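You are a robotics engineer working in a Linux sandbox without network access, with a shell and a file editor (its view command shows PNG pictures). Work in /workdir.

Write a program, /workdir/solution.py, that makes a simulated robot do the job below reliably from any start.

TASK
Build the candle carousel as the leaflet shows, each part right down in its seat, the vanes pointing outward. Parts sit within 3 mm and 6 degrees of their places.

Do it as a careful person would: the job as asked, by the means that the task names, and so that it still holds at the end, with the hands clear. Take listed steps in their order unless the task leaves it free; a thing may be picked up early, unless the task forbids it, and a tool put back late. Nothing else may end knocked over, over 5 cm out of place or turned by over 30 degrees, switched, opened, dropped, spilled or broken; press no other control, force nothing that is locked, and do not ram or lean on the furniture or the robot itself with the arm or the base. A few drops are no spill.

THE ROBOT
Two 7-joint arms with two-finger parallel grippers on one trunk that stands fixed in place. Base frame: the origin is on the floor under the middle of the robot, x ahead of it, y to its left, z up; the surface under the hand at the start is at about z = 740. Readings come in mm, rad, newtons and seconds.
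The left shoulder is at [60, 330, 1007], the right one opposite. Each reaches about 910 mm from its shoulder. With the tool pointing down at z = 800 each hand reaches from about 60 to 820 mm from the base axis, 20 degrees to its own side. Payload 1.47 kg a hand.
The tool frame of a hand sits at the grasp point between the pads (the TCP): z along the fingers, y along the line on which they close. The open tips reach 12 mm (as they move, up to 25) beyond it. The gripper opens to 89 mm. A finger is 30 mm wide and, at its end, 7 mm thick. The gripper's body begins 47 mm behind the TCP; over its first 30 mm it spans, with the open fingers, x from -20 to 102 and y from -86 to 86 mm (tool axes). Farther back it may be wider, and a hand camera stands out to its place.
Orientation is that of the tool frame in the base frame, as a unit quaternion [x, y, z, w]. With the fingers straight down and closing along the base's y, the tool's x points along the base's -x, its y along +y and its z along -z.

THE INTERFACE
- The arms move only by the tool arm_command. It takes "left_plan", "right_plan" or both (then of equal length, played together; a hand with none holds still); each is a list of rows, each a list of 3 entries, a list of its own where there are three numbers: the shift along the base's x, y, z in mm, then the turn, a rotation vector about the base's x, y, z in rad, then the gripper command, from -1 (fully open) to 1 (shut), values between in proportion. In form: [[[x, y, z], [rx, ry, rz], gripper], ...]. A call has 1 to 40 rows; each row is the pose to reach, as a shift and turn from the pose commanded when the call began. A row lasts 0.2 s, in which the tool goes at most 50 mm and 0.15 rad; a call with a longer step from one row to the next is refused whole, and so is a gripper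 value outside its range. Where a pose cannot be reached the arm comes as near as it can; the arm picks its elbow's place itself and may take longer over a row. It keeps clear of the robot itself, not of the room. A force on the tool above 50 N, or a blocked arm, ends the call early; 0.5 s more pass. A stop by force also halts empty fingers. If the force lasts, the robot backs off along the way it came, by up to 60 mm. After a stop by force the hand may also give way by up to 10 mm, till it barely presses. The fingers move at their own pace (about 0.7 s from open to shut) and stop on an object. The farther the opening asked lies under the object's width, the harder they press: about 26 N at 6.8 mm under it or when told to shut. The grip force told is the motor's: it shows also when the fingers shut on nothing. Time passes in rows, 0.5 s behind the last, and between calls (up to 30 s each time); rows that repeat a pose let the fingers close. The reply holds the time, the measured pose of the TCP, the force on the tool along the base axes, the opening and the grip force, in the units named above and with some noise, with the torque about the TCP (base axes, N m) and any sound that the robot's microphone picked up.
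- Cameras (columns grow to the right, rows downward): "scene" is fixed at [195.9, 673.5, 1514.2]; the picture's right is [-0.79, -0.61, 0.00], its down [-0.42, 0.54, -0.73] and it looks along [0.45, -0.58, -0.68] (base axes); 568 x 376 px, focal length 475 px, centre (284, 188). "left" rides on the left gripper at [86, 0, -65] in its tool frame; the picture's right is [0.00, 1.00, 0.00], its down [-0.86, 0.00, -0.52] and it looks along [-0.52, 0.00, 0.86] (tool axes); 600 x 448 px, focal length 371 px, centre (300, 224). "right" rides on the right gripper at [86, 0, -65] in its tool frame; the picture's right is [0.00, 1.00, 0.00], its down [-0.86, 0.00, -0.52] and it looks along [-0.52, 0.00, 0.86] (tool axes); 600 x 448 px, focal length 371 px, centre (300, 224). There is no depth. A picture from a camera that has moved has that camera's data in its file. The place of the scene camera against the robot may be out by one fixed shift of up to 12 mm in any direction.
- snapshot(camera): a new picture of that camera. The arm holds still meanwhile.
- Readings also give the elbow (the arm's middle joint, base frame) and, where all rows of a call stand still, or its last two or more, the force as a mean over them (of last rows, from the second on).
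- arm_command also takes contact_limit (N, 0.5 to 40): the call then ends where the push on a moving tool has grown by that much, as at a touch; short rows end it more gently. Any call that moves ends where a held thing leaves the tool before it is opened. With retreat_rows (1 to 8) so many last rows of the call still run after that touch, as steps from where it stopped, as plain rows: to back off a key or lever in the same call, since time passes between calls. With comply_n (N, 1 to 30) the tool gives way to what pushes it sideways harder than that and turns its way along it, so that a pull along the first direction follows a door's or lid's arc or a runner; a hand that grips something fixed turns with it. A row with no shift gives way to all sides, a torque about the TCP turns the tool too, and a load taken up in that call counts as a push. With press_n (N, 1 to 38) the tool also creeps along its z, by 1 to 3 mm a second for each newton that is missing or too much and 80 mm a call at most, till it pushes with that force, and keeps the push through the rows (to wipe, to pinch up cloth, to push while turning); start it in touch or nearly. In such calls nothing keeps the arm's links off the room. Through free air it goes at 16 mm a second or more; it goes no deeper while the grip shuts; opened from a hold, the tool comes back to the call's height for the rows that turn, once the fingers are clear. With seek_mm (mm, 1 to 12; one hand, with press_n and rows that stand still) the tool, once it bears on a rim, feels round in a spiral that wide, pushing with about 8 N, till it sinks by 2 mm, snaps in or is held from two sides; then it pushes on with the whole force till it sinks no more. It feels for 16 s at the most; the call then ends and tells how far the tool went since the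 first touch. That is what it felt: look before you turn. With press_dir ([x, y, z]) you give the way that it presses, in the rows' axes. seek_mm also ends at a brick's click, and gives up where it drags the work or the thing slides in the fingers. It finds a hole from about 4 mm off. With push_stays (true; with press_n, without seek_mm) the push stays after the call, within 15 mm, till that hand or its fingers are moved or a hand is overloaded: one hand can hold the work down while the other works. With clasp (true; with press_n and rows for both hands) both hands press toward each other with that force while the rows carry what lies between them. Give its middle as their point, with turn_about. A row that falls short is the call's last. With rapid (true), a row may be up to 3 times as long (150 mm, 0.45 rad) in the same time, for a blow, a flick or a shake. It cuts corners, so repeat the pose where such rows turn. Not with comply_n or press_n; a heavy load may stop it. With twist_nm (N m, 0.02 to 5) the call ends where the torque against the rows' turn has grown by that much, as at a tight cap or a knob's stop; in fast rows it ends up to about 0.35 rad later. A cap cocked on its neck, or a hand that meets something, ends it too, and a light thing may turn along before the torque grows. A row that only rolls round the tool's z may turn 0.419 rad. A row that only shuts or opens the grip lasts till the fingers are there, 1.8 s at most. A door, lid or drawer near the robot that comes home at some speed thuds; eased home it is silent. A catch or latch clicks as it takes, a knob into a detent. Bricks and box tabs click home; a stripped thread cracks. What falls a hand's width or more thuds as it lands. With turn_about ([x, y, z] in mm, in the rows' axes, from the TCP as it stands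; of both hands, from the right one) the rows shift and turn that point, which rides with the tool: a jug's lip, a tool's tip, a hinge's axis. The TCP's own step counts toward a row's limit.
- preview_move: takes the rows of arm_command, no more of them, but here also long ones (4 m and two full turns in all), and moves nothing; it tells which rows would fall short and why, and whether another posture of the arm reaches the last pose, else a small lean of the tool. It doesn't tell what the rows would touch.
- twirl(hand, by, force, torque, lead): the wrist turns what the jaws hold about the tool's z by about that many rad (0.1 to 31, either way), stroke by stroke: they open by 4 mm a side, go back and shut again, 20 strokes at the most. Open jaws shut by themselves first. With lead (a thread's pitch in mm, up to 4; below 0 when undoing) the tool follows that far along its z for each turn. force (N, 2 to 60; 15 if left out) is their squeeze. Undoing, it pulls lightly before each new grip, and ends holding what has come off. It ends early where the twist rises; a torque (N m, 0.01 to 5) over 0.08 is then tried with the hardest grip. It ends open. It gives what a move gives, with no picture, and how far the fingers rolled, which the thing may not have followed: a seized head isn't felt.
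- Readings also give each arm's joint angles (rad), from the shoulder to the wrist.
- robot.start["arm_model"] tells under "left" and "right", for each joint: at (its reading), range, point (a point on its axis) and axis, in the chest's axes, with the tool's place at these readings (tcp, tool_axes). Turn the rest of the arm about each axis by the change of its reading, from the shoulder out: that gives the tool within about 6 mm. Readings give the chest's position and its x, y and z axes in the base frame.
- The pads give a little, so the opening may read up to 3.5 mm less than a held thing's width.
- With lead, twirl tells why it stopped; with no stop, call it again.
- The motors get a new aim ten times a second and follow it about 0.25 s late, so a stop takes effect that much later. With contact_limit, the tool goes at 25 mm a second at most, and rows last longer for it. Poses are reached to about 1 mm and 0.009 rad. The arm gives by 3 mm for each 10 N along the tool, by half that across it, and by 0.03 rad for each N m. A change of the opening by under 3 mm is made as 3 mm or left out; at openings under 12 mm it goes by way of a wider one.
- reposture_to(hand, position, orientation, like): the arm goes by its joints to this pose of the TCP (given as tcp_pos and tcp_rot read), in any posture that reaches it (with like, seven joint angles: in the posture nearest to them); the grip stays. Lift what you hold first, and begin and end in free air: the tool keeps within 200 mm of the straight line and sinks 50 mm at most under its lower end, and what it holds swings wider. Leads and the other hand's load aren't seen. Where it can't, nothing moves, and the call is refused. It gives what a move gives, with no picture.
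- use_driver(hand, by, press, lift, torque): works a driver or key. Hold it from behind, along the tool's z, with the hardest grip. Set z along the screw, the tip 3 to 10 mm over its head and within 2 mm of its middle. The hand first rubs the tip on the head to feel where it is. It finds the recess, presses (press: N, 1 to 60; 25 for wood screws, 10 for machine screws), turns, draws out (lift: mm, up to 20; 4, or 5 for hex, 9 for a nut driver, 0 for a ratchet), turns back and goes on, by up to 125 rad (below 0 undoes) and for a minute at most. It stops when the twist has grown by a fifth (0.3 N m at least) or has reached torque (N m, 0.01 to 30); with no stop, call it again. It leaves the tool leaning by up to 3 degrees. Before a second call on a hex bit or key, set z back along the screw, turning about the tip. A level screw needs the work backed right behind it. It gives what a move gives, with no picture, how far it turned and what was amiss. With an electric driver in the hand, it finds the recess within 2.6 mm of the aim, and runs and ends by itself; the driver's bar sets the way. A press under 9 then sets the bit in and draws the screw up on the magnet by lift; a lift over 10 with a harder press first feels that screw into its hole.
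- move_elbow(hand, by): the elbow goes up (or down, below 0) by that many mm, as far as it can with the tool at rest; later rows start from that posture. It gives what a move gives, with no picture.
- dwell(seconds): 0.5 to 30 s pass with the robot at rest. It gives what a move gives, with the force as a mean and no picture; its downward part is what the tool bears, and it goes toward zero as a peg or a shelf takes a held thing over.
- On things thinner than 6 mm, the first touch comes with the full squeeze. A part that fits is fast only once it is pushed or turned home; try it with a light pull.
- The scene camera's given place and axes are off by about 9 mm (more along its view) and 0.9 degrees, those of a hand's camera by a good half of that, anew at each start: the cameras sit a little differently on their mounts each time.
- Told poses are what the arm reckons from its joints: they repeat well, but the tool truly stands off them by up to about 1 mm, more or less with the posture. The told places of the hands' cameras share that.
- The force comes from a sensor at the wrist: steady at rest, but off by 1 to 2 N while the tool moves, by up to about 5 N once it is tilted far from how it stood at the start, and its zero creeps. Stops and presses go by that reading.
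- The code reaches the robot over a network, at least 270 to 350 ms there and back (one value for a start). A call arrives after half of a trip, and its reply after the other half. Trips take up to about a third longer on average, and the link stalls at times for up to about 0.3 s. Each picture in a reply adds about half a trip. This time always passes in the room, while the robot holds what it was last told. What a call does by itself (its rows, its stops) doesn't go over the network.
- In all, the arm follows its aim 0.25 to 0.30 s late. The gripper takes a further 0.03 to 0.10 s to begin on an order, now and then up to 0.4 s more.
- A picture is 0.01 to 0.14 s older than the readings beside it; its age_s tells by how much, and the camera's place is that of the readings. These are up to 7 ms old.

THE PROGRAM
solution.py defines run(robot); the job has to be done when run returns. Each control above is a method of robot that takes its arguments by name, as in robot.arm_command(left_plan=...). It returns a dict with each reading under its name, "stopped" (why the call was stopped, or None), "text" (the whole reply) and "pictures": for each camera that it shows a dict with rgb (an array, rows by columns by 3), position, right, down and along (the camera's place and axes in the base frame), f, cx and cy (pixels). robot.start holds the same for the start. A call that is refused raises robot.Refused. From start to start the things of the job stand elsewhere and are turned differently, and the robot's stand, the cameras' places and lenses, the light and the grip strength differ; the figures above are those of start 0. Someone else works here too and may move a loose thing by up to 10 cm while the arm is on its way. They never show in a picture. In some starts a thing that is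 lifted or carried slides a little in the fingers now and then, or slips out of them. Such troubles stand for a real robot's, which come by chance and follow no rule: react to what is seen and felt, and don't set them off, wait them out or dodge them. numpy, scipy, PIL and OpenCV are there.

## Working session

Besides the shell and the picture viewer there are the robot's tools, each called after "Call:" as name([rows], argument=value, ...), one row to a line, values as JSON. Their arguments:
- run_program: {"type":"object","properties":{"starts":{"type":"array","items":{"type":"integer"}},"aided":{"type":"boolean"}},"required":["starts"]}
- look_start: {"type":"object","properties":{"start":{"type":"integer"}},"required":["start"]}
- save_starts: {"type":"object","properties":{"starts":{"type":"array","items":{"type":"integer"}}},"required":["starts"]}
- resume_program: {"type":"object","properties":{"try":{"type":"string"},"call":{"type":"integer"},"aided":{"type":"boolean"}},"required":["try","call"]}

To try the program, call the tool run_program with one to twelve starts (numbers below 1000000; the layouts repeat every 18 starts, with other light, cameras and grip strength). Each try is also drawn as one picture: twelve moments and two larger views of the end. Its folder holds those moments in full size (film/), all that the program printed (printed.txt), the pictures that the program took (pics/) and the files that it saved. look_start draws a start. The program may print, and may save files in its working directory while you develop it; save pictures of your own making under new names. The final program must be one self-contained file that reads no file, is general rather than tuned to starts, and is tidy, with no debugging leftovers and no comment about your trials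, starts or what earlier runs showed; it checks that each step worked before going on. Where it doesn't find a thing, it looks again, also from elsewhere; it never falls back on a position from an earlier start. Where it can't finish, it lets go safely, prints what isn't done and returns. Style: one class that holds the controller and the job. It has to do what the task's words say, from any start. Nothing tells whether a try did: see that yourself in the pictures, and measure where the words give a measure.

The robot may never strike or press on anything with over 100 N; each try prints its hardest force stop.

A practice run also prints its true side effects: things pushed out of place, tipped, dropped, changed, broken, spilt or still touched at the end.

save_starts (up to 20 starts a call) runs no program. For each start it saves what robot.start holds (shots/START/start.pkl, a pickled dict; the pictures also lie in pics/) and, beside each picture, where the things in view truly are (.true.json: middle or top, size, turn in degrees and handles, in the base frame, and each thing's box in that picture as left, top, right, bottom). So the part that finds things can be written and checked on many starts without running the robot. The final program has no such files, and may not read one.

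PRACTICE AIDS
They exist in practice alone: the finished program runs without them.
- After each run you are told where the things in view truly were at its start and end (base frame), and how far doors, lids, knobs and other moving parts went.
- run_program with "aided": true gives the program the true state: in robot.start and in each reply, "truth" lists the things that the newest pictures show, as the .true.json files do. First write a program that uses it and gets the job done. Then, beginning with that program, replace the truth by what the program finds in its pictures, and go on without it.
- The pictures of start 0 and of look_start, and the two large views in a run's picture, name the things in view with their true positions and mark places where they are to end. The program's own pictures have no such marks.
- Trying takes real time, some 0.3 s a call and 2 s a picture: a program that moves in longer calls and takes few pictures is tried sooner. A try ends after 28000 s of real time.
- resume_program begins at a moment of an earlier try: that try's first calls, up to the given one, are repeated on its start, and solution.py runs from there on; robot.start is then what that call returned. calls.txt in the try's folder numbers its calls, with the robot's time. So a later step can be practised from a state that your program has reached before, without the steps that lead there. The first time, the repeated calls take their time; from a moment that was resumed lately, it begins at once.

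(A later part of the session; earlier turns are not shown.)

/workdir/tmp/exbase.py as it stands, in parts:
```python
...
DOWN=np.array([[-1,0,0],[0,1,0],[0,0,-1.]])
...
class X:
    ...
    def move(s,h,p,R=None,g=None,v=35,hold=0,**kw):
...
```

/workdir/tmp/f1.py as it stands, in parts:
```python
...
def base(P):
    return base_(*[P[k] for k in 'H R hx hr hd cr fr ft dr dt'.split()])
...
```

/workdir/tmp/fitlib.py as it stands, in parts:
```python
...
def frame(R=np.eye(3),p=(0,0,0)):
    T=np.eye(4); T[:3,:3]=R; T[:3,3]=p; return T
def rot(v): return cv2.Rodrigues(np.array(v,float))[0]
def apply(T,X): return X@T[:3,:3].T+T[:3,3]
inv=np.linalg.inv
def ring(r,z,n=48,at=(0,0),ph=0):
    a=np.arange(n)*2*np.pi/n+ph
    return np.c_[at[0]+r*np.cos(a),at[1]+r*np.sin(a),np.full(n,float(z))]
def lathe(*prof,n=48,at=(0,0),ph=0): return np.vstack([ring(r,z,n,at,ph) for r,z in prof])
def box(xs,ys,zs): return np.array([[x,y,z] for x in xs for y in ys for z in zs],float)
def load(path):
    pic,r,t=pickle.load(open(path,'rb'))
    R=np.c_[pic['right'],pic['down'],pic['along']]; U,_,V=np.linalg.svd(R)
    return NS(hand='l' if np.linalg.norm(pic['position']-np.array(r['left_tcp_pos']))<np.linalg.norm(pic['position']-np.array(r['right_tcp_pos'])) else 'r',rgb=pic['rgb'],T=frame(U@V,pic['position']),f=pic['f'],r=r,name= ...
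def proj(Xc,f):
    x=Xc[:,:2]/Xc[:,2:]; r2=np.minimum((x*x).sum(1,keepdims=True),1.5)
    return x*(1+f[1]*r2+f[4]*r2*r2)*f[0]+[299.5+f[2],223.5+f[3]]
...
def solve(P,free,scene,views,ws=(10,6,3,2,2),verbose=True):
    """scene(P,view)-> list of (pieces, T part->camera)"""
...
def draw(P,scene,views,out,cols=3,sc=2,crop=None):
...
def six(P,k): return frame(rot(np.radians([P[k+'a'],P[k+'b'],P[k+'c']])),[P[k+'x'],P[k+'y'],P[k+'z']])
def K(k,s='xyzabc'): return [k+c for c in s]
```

View /workdir/tmp/a.png

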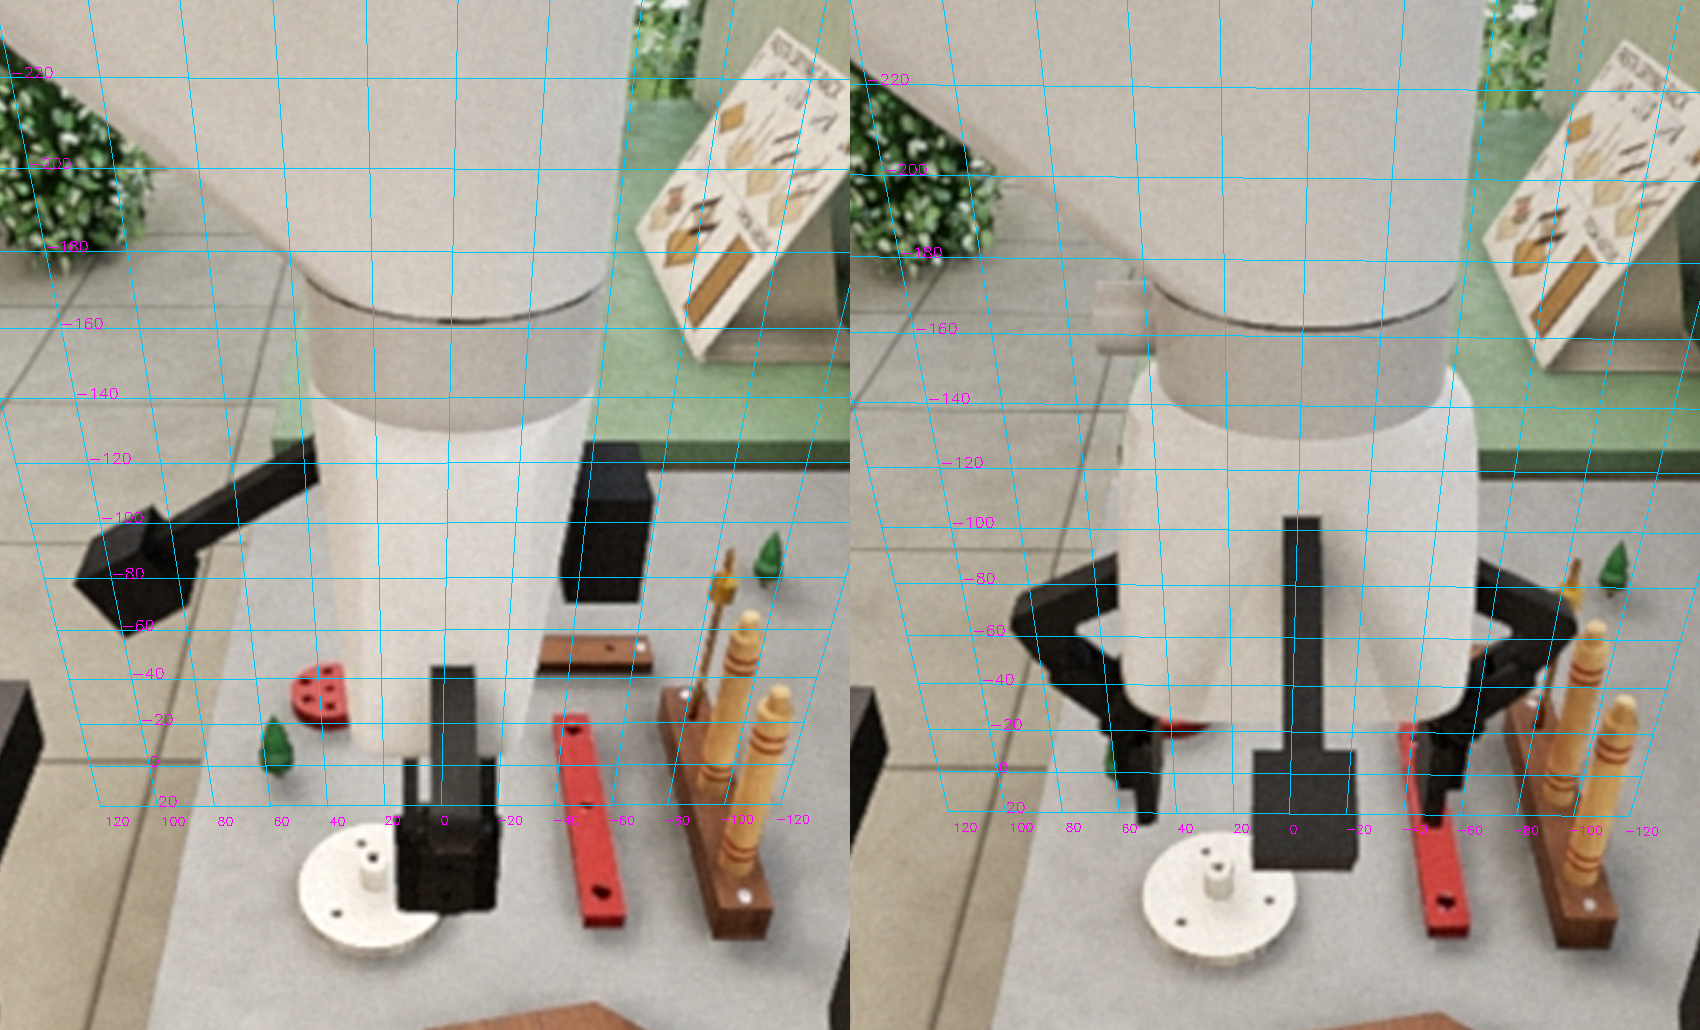

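View /workdir/tmp/b.png

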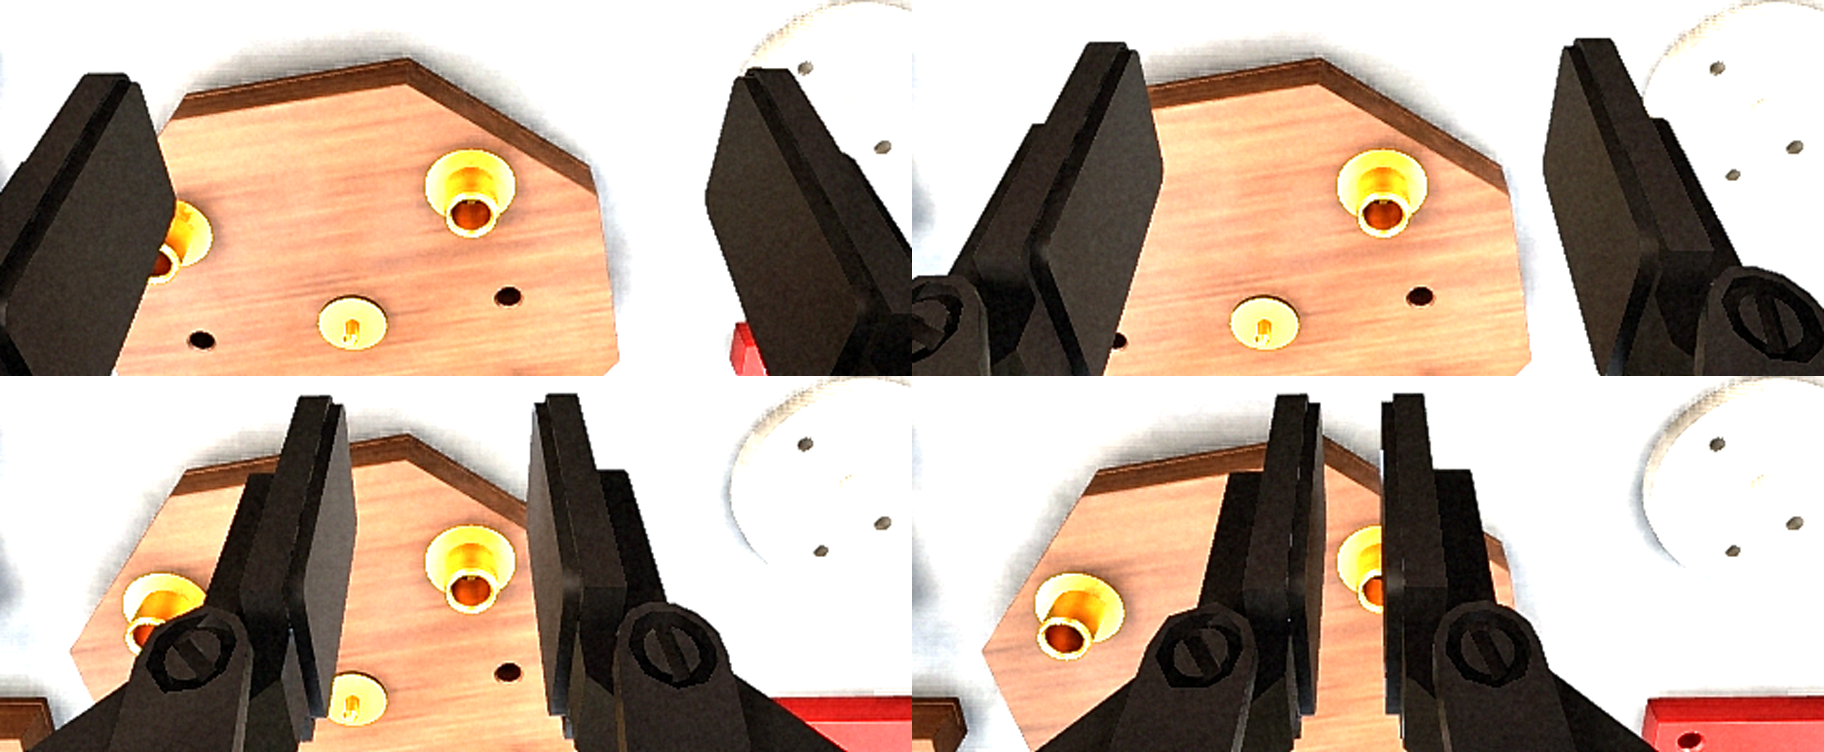

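```bash
cd /workdir/tmp; cat > f6.py <<'E'
from f1 import *
from f5 import views as v12, d as d12
from f1 import views as v17
A=pickle.load(open('P17d.pkl','rb')); B=pickle.load(open('P12.pkl','rb'))
P=dict(B)
for k in K('r')+K('l')+K('B'): P['A'+k]=A[k]
for v in v17: v.pre='A'; v.base=True
for v in v12: v.pre=''; v.base=True
fv=[load(d12+f'{h}f{g}.pkl') for h in 'rl' for g in (-1,-0.5,0,0.3,0.6,0.8,0.7,0.4)]
for v in fv: v.pre=''; v.base=False
s,c=np.sin(np.radians(31.18)),np.cos(np.radians(31.18))
NOM=frame(np.array([[0,1,0],[-c,0,-s],[-s,0,c]]).T,[86,0,-65])
def fingers(P,w):
    tip=P['tz']+np.sqrt(55**2-(w/2-9)**2); out=[]
    for s in (-1,1):
        y=lambda *a:[s*(w/2+b) for b in a]
        out+=[('black',box((-P['padx'],P['padx']),y(P['pad0'],P['pl0']),(tip-P['padz'],tip-38))),
              ('black',box((-P['plx'],P['plx']),y(P['pl0'],P['pl1']),(tip,tip-38))),
              ('black',box((-P['stx'],P['stx']),y(P['pl1'],P['st1']),(tip-P['stz'],tip-45))),
              ('black',box((-22,22),y(2,40),(tip-32,tip-70)),False)]
    return out
P.update(tz=-30,padx=15,pad0=0,pl0=2,padz=1,plx=16,pl1=7,stx=16,st1=12,stz=15)
def scene(P,v):
    M=six(P,v.pre+v.hand); out=[]
    if v.base: out.append((base(P),inv(v.T@M)@six(P,v.pre+'B')))
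    if not v.base or v.name.endswith(('b0.pkl','b3.pkl')): out.append((fingers(P,v.r[{'l':'left','r':'right'}[v.hand]+'_opening']),inv(NOM@M)))
    return out
if __name__=='__main__':
    o=[]
    for v in v12+v17:
        h={'l':'left','r':'right'}[v.hand]; D=inv(frame(Rot.from_quat(v.r[h+'_tcp_rot']).as_matrix(),v.r[h+'_tcp_pos']))@v.T
        o.append(np.r_[D[:3,3],np.degrees(np.arctan2(-D[0,2],D[2,2])),D[1,2],D[0,0]])
    print(np.mean(o,0).round(4),np.std(o,0).round(4))
    m=np.mean(o,0); s,c=np.sin(np.radians(m[3])),np.cos(np.radians(m[3])); NOM[:]=frame(np.array([[0,1,0],[-c,0,-s],[-s,0,c]]).T,m[:3])
    fs='tz padx pad0 pl0 padz plx pl1 stx st1 stz'.split()
    P=solve(P,fs,scene,fv,(8,5,3),2)
    allm=K('r')+K('l')+K('Ar')+K('Al')+K('B','xyzc')+K('AB','xyzc')
    P=solve(P,fs+allm,scene,fv+v12+v17,(3,2),2)
    pickle.dump((P,NOM),open('Pall.pkl','wb'))
    draw(P,scene,[fv[i] for i in (0,2,4,9)],'a.png',2,2,(75,260,525,448))
E
time python3 f6.py
```

```text
[ 8.60316e+01  2.50400e-01 -6.44533e+01  3.11239e+01 -1.00000e-04
 -2.00000e-04] [0.513  0.6489 0.4385 0.0732 0.001  0.0011]
[1.45, 1.22, 1.79, 1.09, 1.1, 1.47, 1.13, 1.06, 1.37, 1.24, 1.88, 1.76, 1.37, 1.45, 0.91, 1.34]
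n 2987 med 1.346 tz=-29.32 padx=14.14 pad0=0.42 pl0=2.69 padz=1.93 plx=13.70 pl1=7.97 stx=7.67 st1=13.51 stz=11.10
[0.51, 0.21, 0.12, 0.14, 0.2, 0.52, 0.22, 0.15, 0.22, 0.15, 0.15, 0.12, 0.13, 0.58, 0.17, 0.18, 0.24, 0.17, 0.28, 0.21, 0.19, 0.22, 0.27, 0.34, 0.26, 0.33, 0.15, 0.19, 0.32, 0.58, 0.31, 0.23, 0.25, 0.24, 0.32, 0.22, 0.15, 0.34, 0.54, 0.43, 0.34, 0.15, 0.46, 0.35, 0.3, 0.27, 0.21, 0.29, 0.36, 0.23, 0.22, 0.24, 0.34, 0.28, 0.33, 0.15, 0.17, 0.19, 0.21, 0.38, 0.13, 0.29, 0.12, 0.39, 0.32]
n 22310 med 0.258 tz=-32.19 padx=14.79 pad0=0.13 pl0=2.25 padz=-1.13 plx=15.67 pl1=7.01 stx=7.51 st1=14.01 stz=8.89 rx=-1.22 ry=-0.59 rz=-3.28 ra=0.28 rb=0.67 rc=-0.20 lx=2.49 ly=4.17 lz=-2.76 la=-0.11 lb=0.08 lc=0.42 Arx=-5.08 Ary=1.44 Arz=-10.28 Ara=-0.15 Arb=0.54 Arc=0.17 Alx=2.32 Aly=-0.57 Alz=3.11 Ala=0.71 Alb=0.20 Alc=-0.36 Bx=508.26 By=80.16 Bz=739.24 Bc=-79.90 ABx=533.31 ABy=-20.56 ABz=738.93 ABc=-89.91
real	0m25.492s
user	0m20.540s
sys	0m0.564s
```

View /workdir/tmp/a.png

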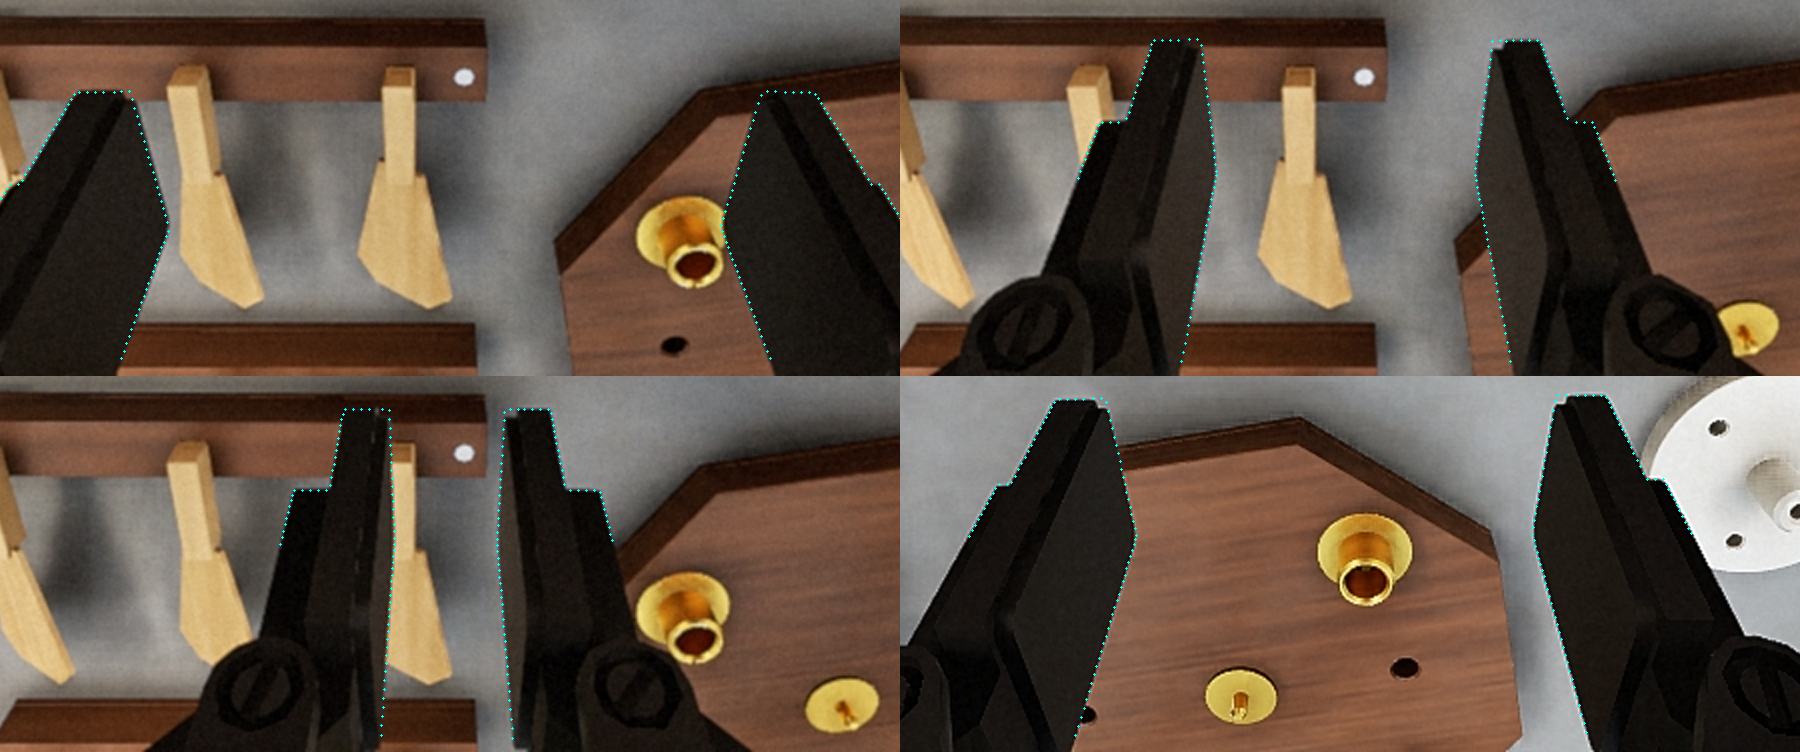

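```bash
cd /workdir/tmp; cat > t1.py <<'E'
from f6 import *
np.set_printoptions(suppress=True,linewidth=150)
for grp in (v12[:12],v12[12:],v17[:9],v17[9:],fv[:8],fv[8:]):
    o=[]
    for v in grp:
        h={'l':'left','r':'right'}[v.hand]; D=inv(frame(Rot.from_quat(v.r[h+'_tcp_rot']).as_matrix(),v.r[h+'_tcp_pos']))@v.T
        o.append(np.r_[D[:3,3],np.degrees(np.arctan2(-D[0,2],D[2,2])),D[1,2]*57.3,D[0,0]*57.3])
    print(np.mean(o,0).round(2),np.std(o,0).round(2))
o=[]
for s in range(18):
    d=pickle.load(open(f'../shots/{s}/start.pkl','rb'))
    for h in ('left','right'):
        p=d['pictures'][h]; T=frame(np.c_[p['right'],p['down'],p['along']],p['position'])
        D=inv(frame(Rot.from_quat(d[h+'_tcp_rot']).as_matrix(),d[h+'_tcp_pos']))@T
        o.append(np.r_[D[:3,3],np.degrees(np.arctan2(-D[0,2],D[2,2])),D[1,2]*57.3,D[0,0]*57.3])
print(np.array(o).round(2)[:10]); print(np.mean(o,0),np.std(o,0))
E
python3 t1.py
```

```text
[ 86.22   0.05 -64.84  31.13  -0.01   0.01] [0.3  0.25 0.19 0.07 0.07 0.05]
[ 85.96   0.71 -64.05  31.09   0.01  -0.01] [0.5  0.89 0.36 0.05 0.06 0.07]
[ 86.47  -0.06 -64.7   31.17  -0.04  -0.03] [0.19 0.38 0.18 0.07 0.04 0.05]
[ 85.37   0.22 -64.2   31.12  -0.01  -0.04] [0.27 0.46 0.31 0.08 0.05 0.06]
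[ 86.19   0.17 -64.78  31.03  -0.11  -0.07] [0.03 0.   0.01 0.   0.   0.  ]
[ 86.44   1.11 -63.74  31.09  -0.11   0.01] [0. 0. 0. 0. 0. 0.]
[[ 85.47  -0.1  -64.47  31.09   0.02   0.05]
 [ 86.6   -0.2  -64.8   31.16   0.03   0.05]
 [ 86.7    0.87 -64.5   31.1   -0.05  -0.09]
 [ 86.17  -0.17 -64.77  31.1   -0.02   0.05]
 [ 87.5    0.8  -64.1   31.14   0.01  -0.07]
 [ 86.1    0.1  -64.7   31.15  -0.03  -0.04]
 [ 86.2   -0.7  -64.    31.18   0.07   0.09]
 [ 86.37   0.3  -64.77  31.09   0.05   0.1 ]
 [ 85.4   -0.4  -64.    31.24  -0.04  -0.11]
 [ 86.5   -0.27 -64.9   31.23  -0.    -0.03]]
[ 86.33632915  -0.00799048 -64.48685707  31.13108075  -0.01099458   0.00192369] [0.50370222 0.50859055 0.35781938 0.04863207 0.04628145 0.07033309]
```

```bash
cd /workdir/tmp; cat > t2.py <<'E'
from f6 import *
np.set_printoptions(suppress=True,linewidth=150,precision=2)
P,NOM=pickle.load(open('Pall.pkl','rb'))
for vs in (v12[:12],v12[12:],v17[:9],v17[9:]):
    Ts=[]
    for v in vs:
        T=inv(v.T@six(P,v.pre+v.hand))@six(P,v.pre+'B')
        Q=dict(P); Q.update(zip(K('V'),np.r_[T[:3,3],np.degrees(Rot.from_matrix(T[:3,:3]).as_rotvec())]))
        Q=solve(Q,K('V'),lambda P,v:[(base(P),six(P,'V'))],[v],(2,2),0); Ts.append(six(Q,'V'))
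    h={'l':'left','r':'right'}[vs[0].hand]
    for mode in ('cam','tcp'):
        def told(v):
            if mode=='cam': return v.T
            R=v.T[:3,:3]@NOM[:3,:3].T
            return frame(R,v.r[h+'_tcp_pos'])@NOM
        def res(x):
            Q=dict(zip(K('m')+K('B'),x)); o=[]
            for v,T in zip(vs,Ts):
                D=inv(six(Q,'B'))@told(v)@six(Q,'m')@T
                o.append(np.r_[D[:3,3],Rot.from_matrix(D[:3,:3]).as_rotvec()*100])
            return np.ravel(o)
        s=least_squares(res,[0]*6+[P[k] for k in K(vs[0].pre+'B')]); print(h,mode,s.x,'rms',s.fun.reshape(-1,6).std(0))
    if vs[0] is v12[12]:
        for v in vs:
            print(np.array(v.r[h+'_tcp_pos']), (v.T@inv(NOM))[:3,3]-v.r[h+'_tcp_pos'], np.array(v.r[h+'_joint angles']))
E
python3 t2.py
```

```text
right cam [ -0.85  -0.86  -2.96   0.21   0.58  -0.26 508.35  79.93 739.28  -0.06   0.03 -79.87] rms [0.12 0.14 0.26 0.05 0.08 0.05]
right tcp [ -0.96  -1.04  -3.16   0.2    0.56  -0.22 508.21  79.97 738.96  -0.07   0.03 -79.92] rms [0.17 0.17 0.31 0.05 0.09 0.04]
left cam [  2.62   4.09  -2.65  -0.16   0.09   0.43 508.33  80.52 739.23  -0.09   0.02 -79.89] rms [0.07 0.21 0.25 0.11 0.06 0.03]
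left tcp [  2.54   3.48  -2.57  -0.19   0.08   0.44 508.42  79.34 739.43  -0.07   0.01 -79.9 ] rms [0.17 0.19 0.13 0.09 0.08 0.03]
[438.3  79.5 951.9] [-0.41  1.45 -0.7 ] [ 0.98 -0.04 -0.39  2.13 -0.02  1.05 -2.54]
[522.7  80.9 924. ] [-0.24  1.02 -0.42] [ 0.72  0.55 -0.41  1.43  0.33  1.58 -2.88]
[413.4  80.1 871.5] [-0.04  1.01 -0.62] [ 1.01 -0.13 -0.36  2.58 -0.79  0.44 -1.8 ]
[473.5  45.3 917.4] [-0.59  0.37 -0.63] [ 0.98  0.17 -0.39  2.    0.08  0.99 -1.81]
[508.9  21.5 934.7] [-0.36  0.83 -0.29] [ 1.06  0.31 -0.51  1.78  0.17  1.09 -1.09]
[571.1  16.  985.8] [ 0.37  1.08 -0.12] [ 1.01  0.52 -0.63  1.39  0.31  1.33 -0.41]
[598.5  80.1 985.4] [-0.    1.34 -0.15] [ 0.99  0.53 -0.76  1.42  0.36  1.33  0.21]
[561.7  31.7 908.5] [ 0.2   0.82 -0.45] [ 0.7   0.76 -0.38  1.13  0.39  1.62 -1.25]
[435.6  84.3 907.7] [-0.08  1.   -0.14] [ 0.93 -0.2  -0.37  2.55  0.01  0.43 -1.81]
[459.7 146.1 903.4] [-0.39  0.73 -0.54] [ 1.55 -0.26 -1.25  2.4   0.27  0.72 -3.05]
[459.1  25.9 907.2] [-0.46  1.3  -0.83] [ 1.59  0.55 -1.    1.76  0.18  1.28 -2.6 ]
[495.9  79.8 858.2] [-0.58  1.21 -0.94] [ 1.4   0.39 -0.93  2.06  0.4   0.88 -2.9 ]
right cam [ -5.05   1.72 -10.43  -0.05   0.57   0.09 532.98 -20.46 739.01  -0.11   0.1  -89.81] rms [0.19 0.07 0.26 0.07 0.1  0.07]
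right tcp [ -5.     1.91 -10.89  -0.06   0.51   0.14 533.35 -20.2  739.17  -0.12   0.07 -89.88] rms [0.21 0.21 0.26 0.07 0.09 0.06]
left cam [  2.84  -0.76   3.4    0.63   0.1   -0.4  533.72 -20.66 738.78  -0.08  -0.03 -89.91] rms [0.16 0.13 0.17 0.05 0.1  0.03]
left tcp [  2.29  -1.23   3.54   0.58   0.1   -0.39 532.67 -20.93 738.83  -0.05  -0.06 -89.92] rms [0.18 0.26 0.24 0.05 0.1  0.03]
```

```bash
cd /workdir/tmp; cat > f7.py <<'E'
from fitlib import *
P,NOM=pickle.load(open('Pall.pkl','rb'))
def L(r,*n):
    vs=[load({12:'../runs/006_start12/',17:'../runs/005_start17/'}[r]+x+'.pkl') for x in n]
    for v in vs: v.pre='A' if r==17 else ''
    return vs
def cam(P,v): return inv(v.T@six(P,v.pre+v.hand))
def setp(k,x,y,z=740,c=0,a=0,b=0): P.update(dict(zip(K(k),(x,y,z,a,b,c))))
def hub(P):
    p=[('red',ring(P['hR'],P['hH'])),('red',lathe((P['hR'],0),(P['hR'],P['hH']-.01)),False),('dark',ring(P['hc'],P['hH']-P['hdd'],24))]
    for i in range(6): p.append(('dark',box((P['hr_']-P['hs'],P['hr_']+P['hs']),(-P['hs'],P['hs']),(P['hH']-P['hdd'],))@rot([0,0,i*np.pi/3]).T))
    return p
P.update(hR=27,hH=16,hc=3.3,hdd=1,hr_=18,hs=3.8); setp('H',381,438,c=158)
vs=L(12,'hub0','hub1','hub2','hub3'); sc=lambda P,v:[(hub(P),cam(P,v)@six(P,'H'))]
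P=solve(P,K('H','xyc'),sc,vs,(8,6),0); P=solve(P,K('H','xyc')+'hR hH hc hdd hr_ hs'.split(),sc,vs,(3,2),2)
def cand(P): return [('red',lathe((P['cR'],16),(P['cR'],P['c1']),(P['cq'],P['c2']),n=32))]
P.update(cR=7,c1=54,cq=2.5,c2=63); setp('C',458,-325,744); setp('D',508,-325,744)
vs=L(12,'c0','c1','c2'); sc=lambda P,v:[(cand(P),cam(P,v)@six(P,k)) for k in 'CD']
P=solve(P,K('C','xy')+K('D','xy')+'cR c1 cq c2'.split(),sc,vs,(6,3,2),2)
# vane: origin at the peg's axis, on the stem's underside
def vane(P):
    o=np.array([[P['b0'],P['w0']],[P['b1'],P['w1']],[P['b2'],P['w2']]]); o=np.vstack([o,o*[1,-1]])
    B=np.vstack([np.c_[o,np.full(6,s*P['bt'])] for s in(-1,1)])@rot([np.radians(P['bp']),0,0]).T+[0,0,P['bz']]
    return [('wood',box((P['s0'],P['s1']),(-P['sw'],P['sw']),(0,P['sh']))),('wood',B),('wood',box((-P['pw'],P['pw']),(-P['pw'],P['pw']),(-P['pl'],0)))]
P.update(b0=36,w0=9,b1=88,w1=19,b2=98,w2=11,bt=1.2,bp=-35,bz=6,s0=-5,s1=39,sw=4.5,sh=12,pw=3.4,pl=10)
def setv(k,c,yaw,roll,pitch):
    R=rot([0,0,np.radians(yaw)])@rot([0,np.radians(pitch),0])@rot([np.radians(roll),0,0])
    p=np.array(c)-R@[46.5,0,3]; P.update(zip(K(k),np.r_[p,np.degrees(Rot.from_matrix(R).as_rotvec())]))
setv('U',(351,-69,749),115,38,5); setv('V',(464,-274,749),1,-30,5); setv('W',(440,-95,762),0,0,4)
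vu=L(17,'v0_0','v0_1','v0_2','v0_3'); vv=L(17,'v1_0','v1_1','v1_2'); vw=L(12,'v0','v1','v3','v4','v2')
for g,k in ((vu,'U'),(vv,'V'),(vw,'W')):
    for v in g: v.k=k
def sc(P,v):
    p=vane(P)
    if v.k=='W': p=p[:2]
    return [(p,cam(P,v)@six(P,v.k))]
if __name__=='__main__':
    setv('U',(351,-69,749),115,-38,5)
    for bp in (35,-35):
        P['bp']=bp; Q=solve(P,K('W'),sc,vw,(12,8,5),1)
        if bp==35: Q1=Q
    P=Q1
    P=solve(P,K('U')+K('V'),sc,vu+vv,(14,10,6),0)
    P=solve(P,K('U')+K('V')+K('W')+'b0 w0 b1 w1 b2 w2 bt bp bz s1 sw sh pw pl s0'.split(),sc,vu+vv+vw,(6,4,3,2,2),2)
    for k in 'UVW':
        T=six(P,k); print(k,Rot.from_matrix(T[:3,:3]).as_euler('ZYX',degrees=True).round(1),[apply(T,p[1])[:,2].min().round(1) for p in vane(P)],apply(T,np.array([[0,0,6.],[20,0,6],[46.5,0,3]])).round(1))
    draw(P,sc,[vu[0],vu[3],vv[2],vv[1],vw[2],vw[3]],'a.png',3,2,(150,110,450,330))
    pickle.dump(P,open('Pv.pkl','wb'))
E
python3 f7.py
```

```text
[0.21, 0.16, 0.34, 0.63]
n 835 med 0.288 Hx=380.71 Hy=439.56 Hc=158.14 hR=27.50 hH=15.17 hc=3.20 hdd=0.05 hr_=18.52 hs=3.77
[0.15, 0.09, 0.15, 0.13, 1.11, 0.93]
n 424 med 0.169 Cx=458.11 Cy=-324.99 Dx=508.19 Dy=-324.88 cR=6.72 c1=60.03 cq=2.28 c2=67.19
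n 632 med 0.598 Wx=393.17 Wy=-95.80 Wz=762.85 Wa=-6.23 Wb=3.61 Wc=0.98
n 406 med 0.984 Wx=393.39 Wy=-93.63 Wz=762.62 Wa=10.64 Wb=1.41 Wc=0.50
[0.23, 0.49, 0.26, 0.25, 0.15, 0.22, 0.15, 0.19, 0.27, 0.17, 0.34, 0.2]
n 1757 med 0.222 Ux=372.09 Uy=-109.85 Uz=751.85 Ua=-31.41 Ub=-33.60 Uc=112.68 Vx=418.61 Vy=-276.45 Vz=752.41 Va=-29.65 Vb=8.77 Vc=3.06 Wx=393.48 Wy=-95.14 Wz=763.32 Wa=-0.94 Wb=4.04 Wc=0.37 b0=34.03 w0=9.11 b1=87.75 w1=20.79 b2=97.79 w2=11.94 bt=0.99 bp=29.97 bz=5.60 s1=36.61 sw=4.95 sh=11.42 pw=3.54 pl=11.37 s0=-4.88
U [115.3   7.4 -37.9] [np.float64(744.1), np.float64(740.9), np.float64(740.3)] [[ 368.5 -110.9  756.5]
 [ 360.   -92.9  753.9]
 [ 350.6  -68.7  748.2]]
V [  0.7   9.2 -29.7] [np.float64(744.2), np.float64(740.6), np.float64(740.4)] [[ 419.4 -273.5  757.6]
 [ 439.1 -273.2  754.4]
 [ 464.9 -274.4  747.6]]
W [ 0.3  4.  -0.9] [np.float64(760.7), np.float64(751.8), np.float64(751.7)] [[393.9 -95.  769.3]
 [413.8 -94.9 767.9]
 [440.1 -94.8 763. ]]
```

View /workdir/tmp/a.png

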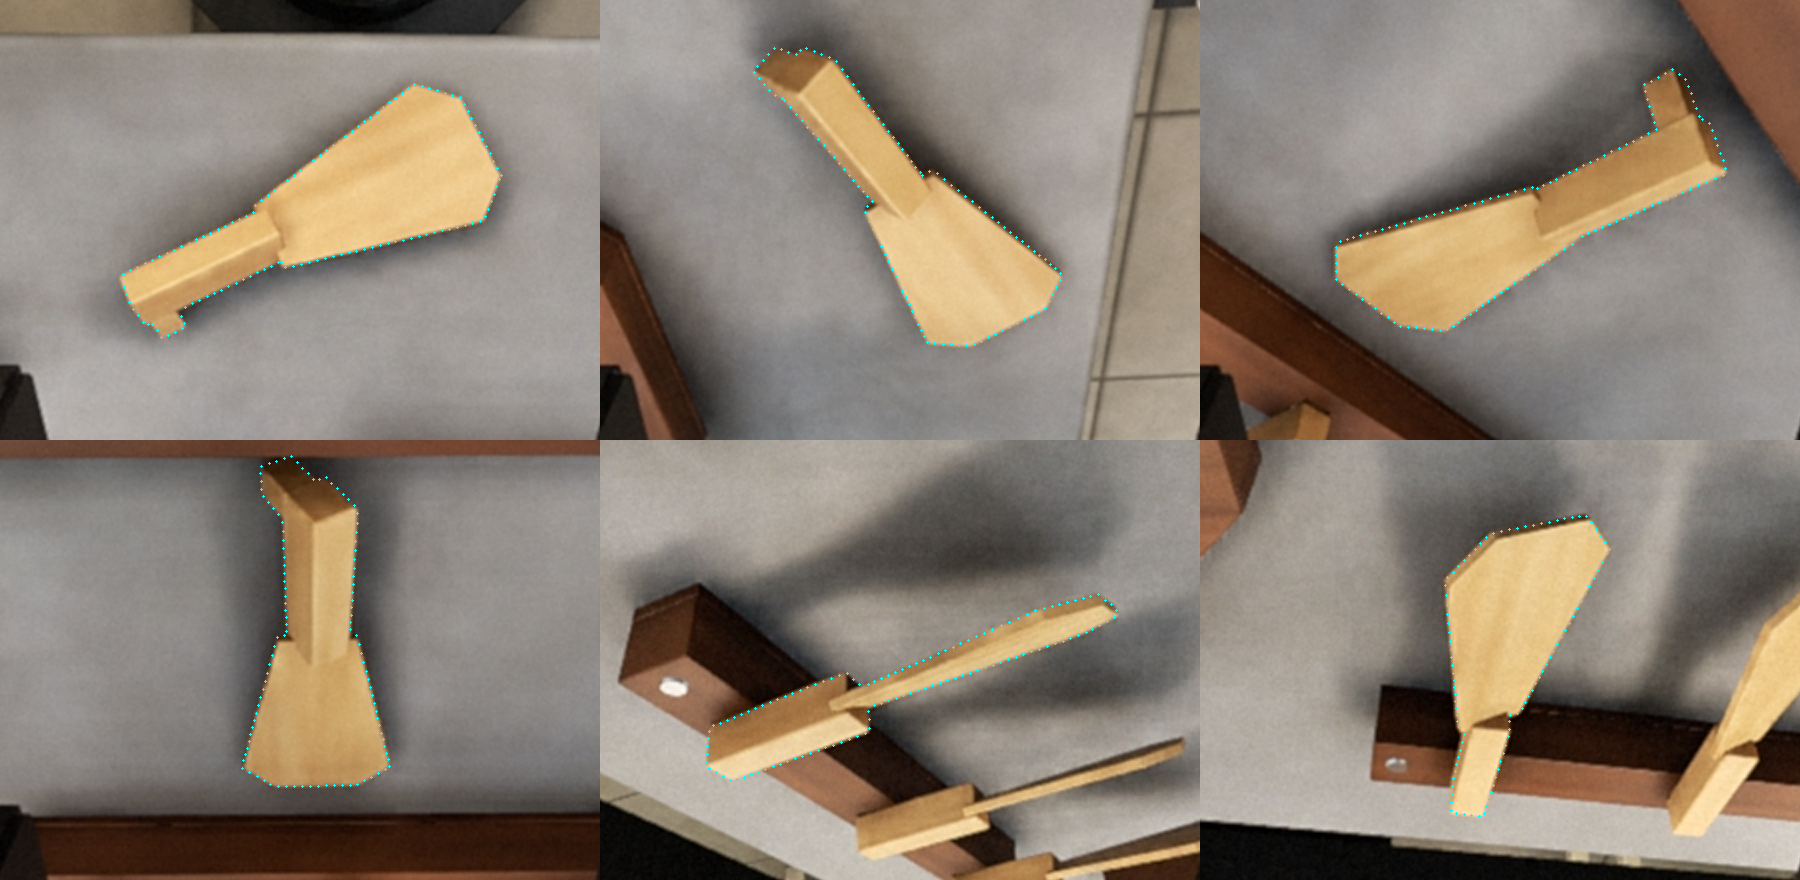

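```bash
cd /workdir/tmp; cat > f8.py <<'E'
from f7 import *
def rack(P,k):
    l,w,h=P[k+'L'],P[k+'W'],P[k+'H']
    return [('brown',box((-l,l),(-w,w),(0,h))),('white',ring(P[k+'r'],h+.5,16,(P[k+'s'],0))),('white',ring(P[k+'r'],h+.5,16,(-P[k+'s'],0)))]
for k,(x,y,c,l,w,h,s),vs in (('a',(393,-165,90,95,11,23,88),L(12,'v0','v1','v2','v3','v5','rf-1')),('b',(533,-325,0,103,14,16,95),L(12,'c0','c1','c2')),
     ('c',(623,235,90,84,13,30,76),L(17,'pl0','pl1','pl3','tr1')),('d',(523,377,0,85,12,14,78),L(17,'tr0','tr1','bm0','bm1','tr2'))):
    setp(k,x,y,c=c); P.update({k+'L':l,k+'W':w,k+'H':h,k+'s':s,k+'r':3})
    sc=lambda P,v:[(rack(P,k),cam(P,v)@six(P,k))]
    P=solve(P,K(k,'xycLWHs'),sc,vs,(25,15,8,4),0); P=solve(P,K(k,'xycLWHsr'),sc,vs,(3,2),2)
    draw(P,sc,vs[:3],f'o{k}.png',3,1,(0,30,600,330))
Image.fromarray(np.vstack([np.array(Image.open(f'o{i}.png')) for i in 'abcd'])).save('a.png')
# leaflet corners from two views of start 0
def ray(v,u): return v.T[:3,3],v.T[:3,:3]@np.array([(u[0]-299.5)/370.6,(u[1]-223.5)/370.6,1])
v=load('../runs/004_start0/leaf0.pkl')
for u in ((124,1060),(1447,1054)):
    o,d=ray(v,(599-u[0]/2.5,447-u[1]/2.5)); print((o+d*(741-o[2])/d[2]).round())
obj=lambda w,h:np.array([[0,0,0],[w,0,0],[w,h,0],[0,h,0.]])
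U=np.array([(124,1058),(1447,1052),(1352,170),(196,178)])/2.5; U=np.array([599,447])-U
def res(x):
    T=frame(rot([0,0,x[3]])@rot([0,x[4],0]),[x[0],x[1],741]); X=apply(T,np.array([[0,x[2],0],[0,-x[2],0],[0,-x[2],x[5]],[0,x[2],x[5]]]))
    return (proj(apply(inv(v.T),X),(370.6,0,0,0,0))-U).ravel()
s=least_squares(res,[833,-10,200,0,.5,300]); print(s.x.round(2),s.fun.round(1))
E
python3 f8.py
```

```text
[0.21, 0.16, 0.34, 0.63]
n 835 med 0.288 Hx=380.71 Hy=439.56 Hc=158.14 hR=27.50 hH=15.17 hc=3.20 hdd=0.05 hr_=18.52 hs=3.77
[0.15, 0.09, 0.15, 0.13, 1.11, 0.93]
n 424 med 0.169 Cx=458.11 Cy=-324.99 Dx=508.19 Dy=-324.88 cR=6.72 c1=60.03 cq=2.28 c2=67.19
[0.56, 0.3, 0.28, 0.28, 0.39, 0.41]
n 1070 med 0.356 ax=392.73 ay=-164.64 ac=89.98 aL=99.51 aW=10.66 aH=21.95 as=91.92 ar=3.24Traceback (most recent call last):
  File "/workdir/tmp/f8.py", line 9, in <module>
    P=solve(P,K(k,'xycLWHs'),sc,vs,(25,15,8,4),0); P=solve(P,K(k,'xycLWHsr'),sc,vs,(3,2),2)
  File "/workdir/tmp/fitlib.py", line 81, in solve
    for m,(pieces,Tc) in enumerate(scene(P,v)):
                                   ~~~~~^^^^^
  File "/workdir/tmp/f8.py", line 8, in <lambda>
    sc=lambda P,v:[(rack(P,k),cam(P,v)@six(P,k))]
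                                       ~~~^^^^^
  File "/workdir/tmp/fitlib.py", line 113, in six
    def six(P,k): return frame(rot(np.radians([P[k+'a'],P[k+'b'],P[k+'c']])),[P[k+'x'],P[k+'y'],P[k+'z']])
                                               ~^^^^^^^
KeyError: 'ba'
```

View /workdir/tmp/a.png

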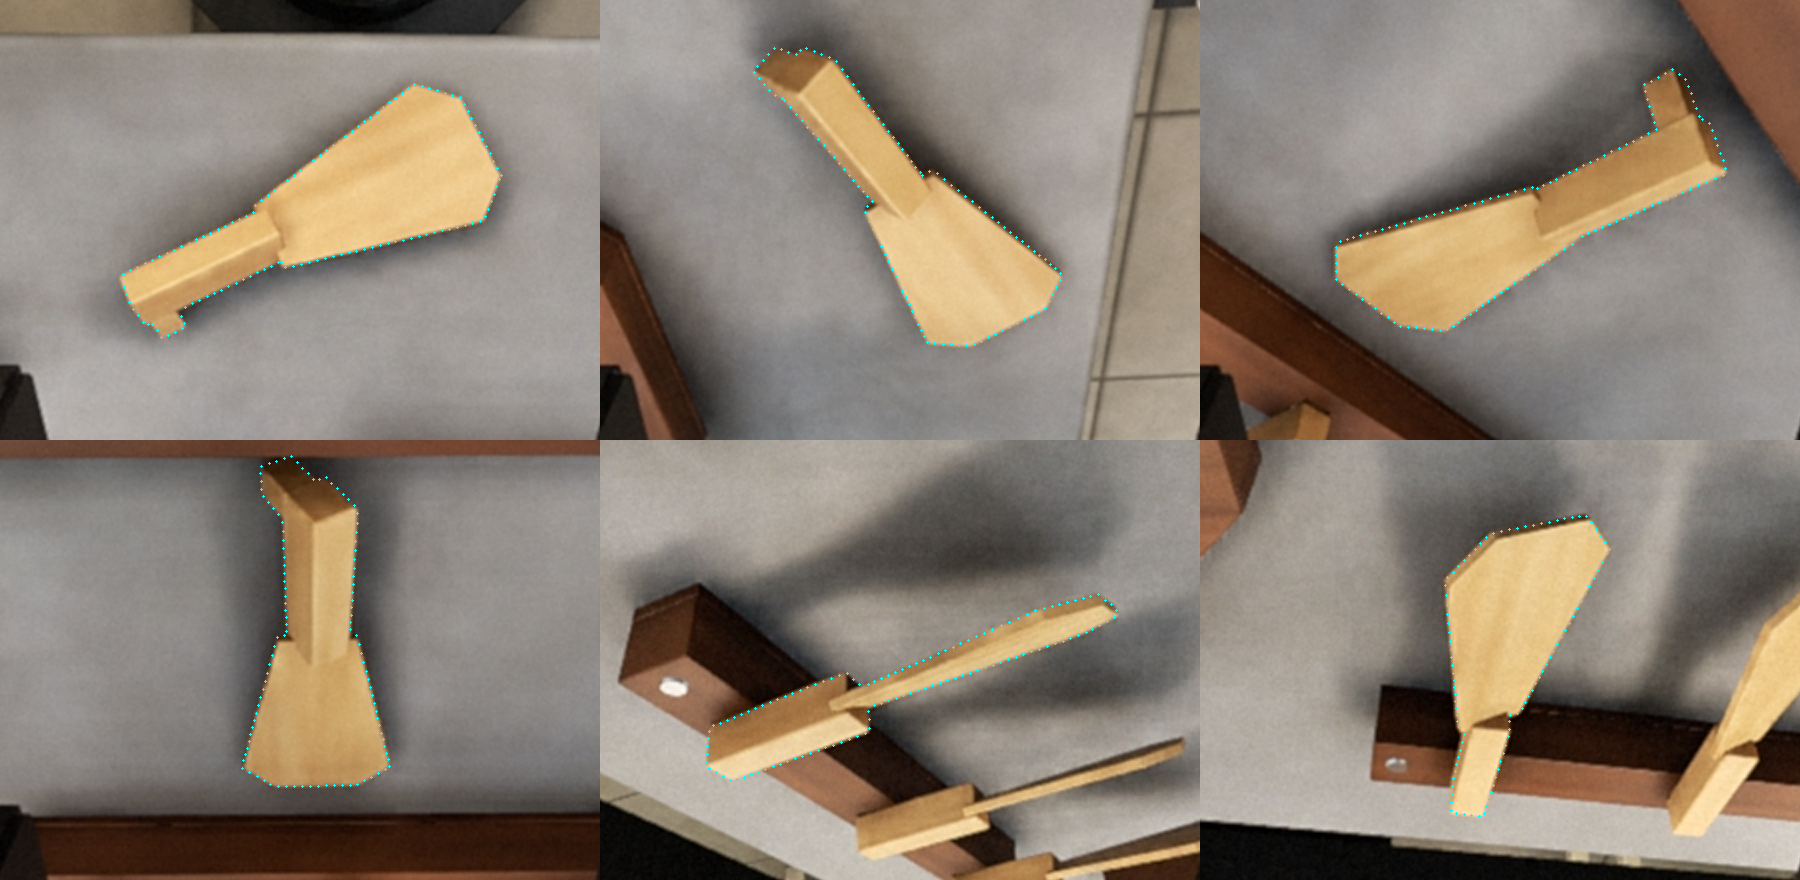

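```bash
cd /workdir/tmp; sed -i "s/    setp(k,x,y,c=c); P.update/    P.update(zip(K(k),(x,y,740,0,0,c))); P.update/" f8.py; python3 f8.py | tail -11
```

```text
[0.56, 0.3, 0.28, 0.28, 0.39, 0.41]
n 1070 med 0.356 ax=392.73 ay=-164.64 ac=89.98 aL=99.51 aW=10.66 aH=21.95 as=91.92 ar=3.24
[0.16, 0.38, 0.29]
n 613 med 0.216 bx=529.49 by=-321.08 bc=0.04 bL=101.30 bW=10.94 bH=22.86 bs=95.00 br=2.06
[0.09, 0.14, 0.13, 0.2]
n 731 med 0.127 cx=623.36 cy=233.99 cc=90.18 cL=89.55 cW=14.98 cH=29.25 cs=82.22 cr=3.37
[0.23, 0.3, 0.28, 0.14, 0.18]
n 1070 med 0.209 dx=529.13 dy=384.01 dc=0.11 dL=85.13 dW=15.10 dH=13.09 ds=77.19 dr=3.25
[808. 192. 741.]
[ 809. -234.  741.]
[ 8.0950e+02 -2.1040e+01  2.1329e+02  0.0000e+00  5.2000e-01  3.0503e+02] [ 0.7 -0.4  0.6  0.4 -0.7 -1.  -0.7  1. ]
```

```bash
cd /workdir
cat tmp/exbase.py > solution.py; cat >> solution.py <<'E'
def run(robot):
    x=X(robot); log=[]
    def step(h,d,w=(0,0,0),g=-1,n=1,**kw):
        x.last=r=robot.arm_command(**{h+'_plan':[[list(map(float,d)),list(map(float,w)),g]]*n},**kw)
        log.append((h,d,w,r[h+'_tcp_pos'],r[h+'_tcp_rot'],r[h+'_joint angles'],r[h+'_ft_force']))
    x.move('right',[380,-400,1050])
    h='left'
    x.move(h,[560,130,1000],DOWN)
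    for d in [[0,0,0]]*2+[[.25,0,0]]*14+[[-.25,0,0]]*14+[[0,.25,0]]*12+[[0,-.25,0]]*12+[[0,0,-1]]*12: step(h,d)
    for w in [[0,.002,0]]*10+[[0,-.002,0]]*10+[[.002,0,0]]*8: step(h,[0,0,0],w)
    pickle.dump(log,open('log.pkl','wb'))
    for h,p in (('left',[350,120]),('right',[350,-60])):
        x.move(h,p+[1000],DOWN,g=0.6); x.move(h,p+[772],DOWN,hold=2)
        rows=[[[0,0,-.4*(i+1)],[0,0,0],.6] for i in range(30)]
        x.last=r=robot.arm_command(**{h+'_plan':rows},contact_limit=2)
        print([l for l in r['text'].split('\n') if not l.startswith(('chest','left' if h=='right' else 'right'))],r['stopped'])
        for i in range(4):
            step(h,[0,0,.5],g=.6,n=3); print(log[-1][3],log[-1][6])
        x.move(h,p+[1000],DOWN); x.move(h,[380,400 if h=='left' else -400,1050])
    print(robot.preview_move(left_plan=[[[300,0,0],[0,0,0],-1],[[600,0,0],[0,0,0],-1]]))
E
```

```text
(no output)
```

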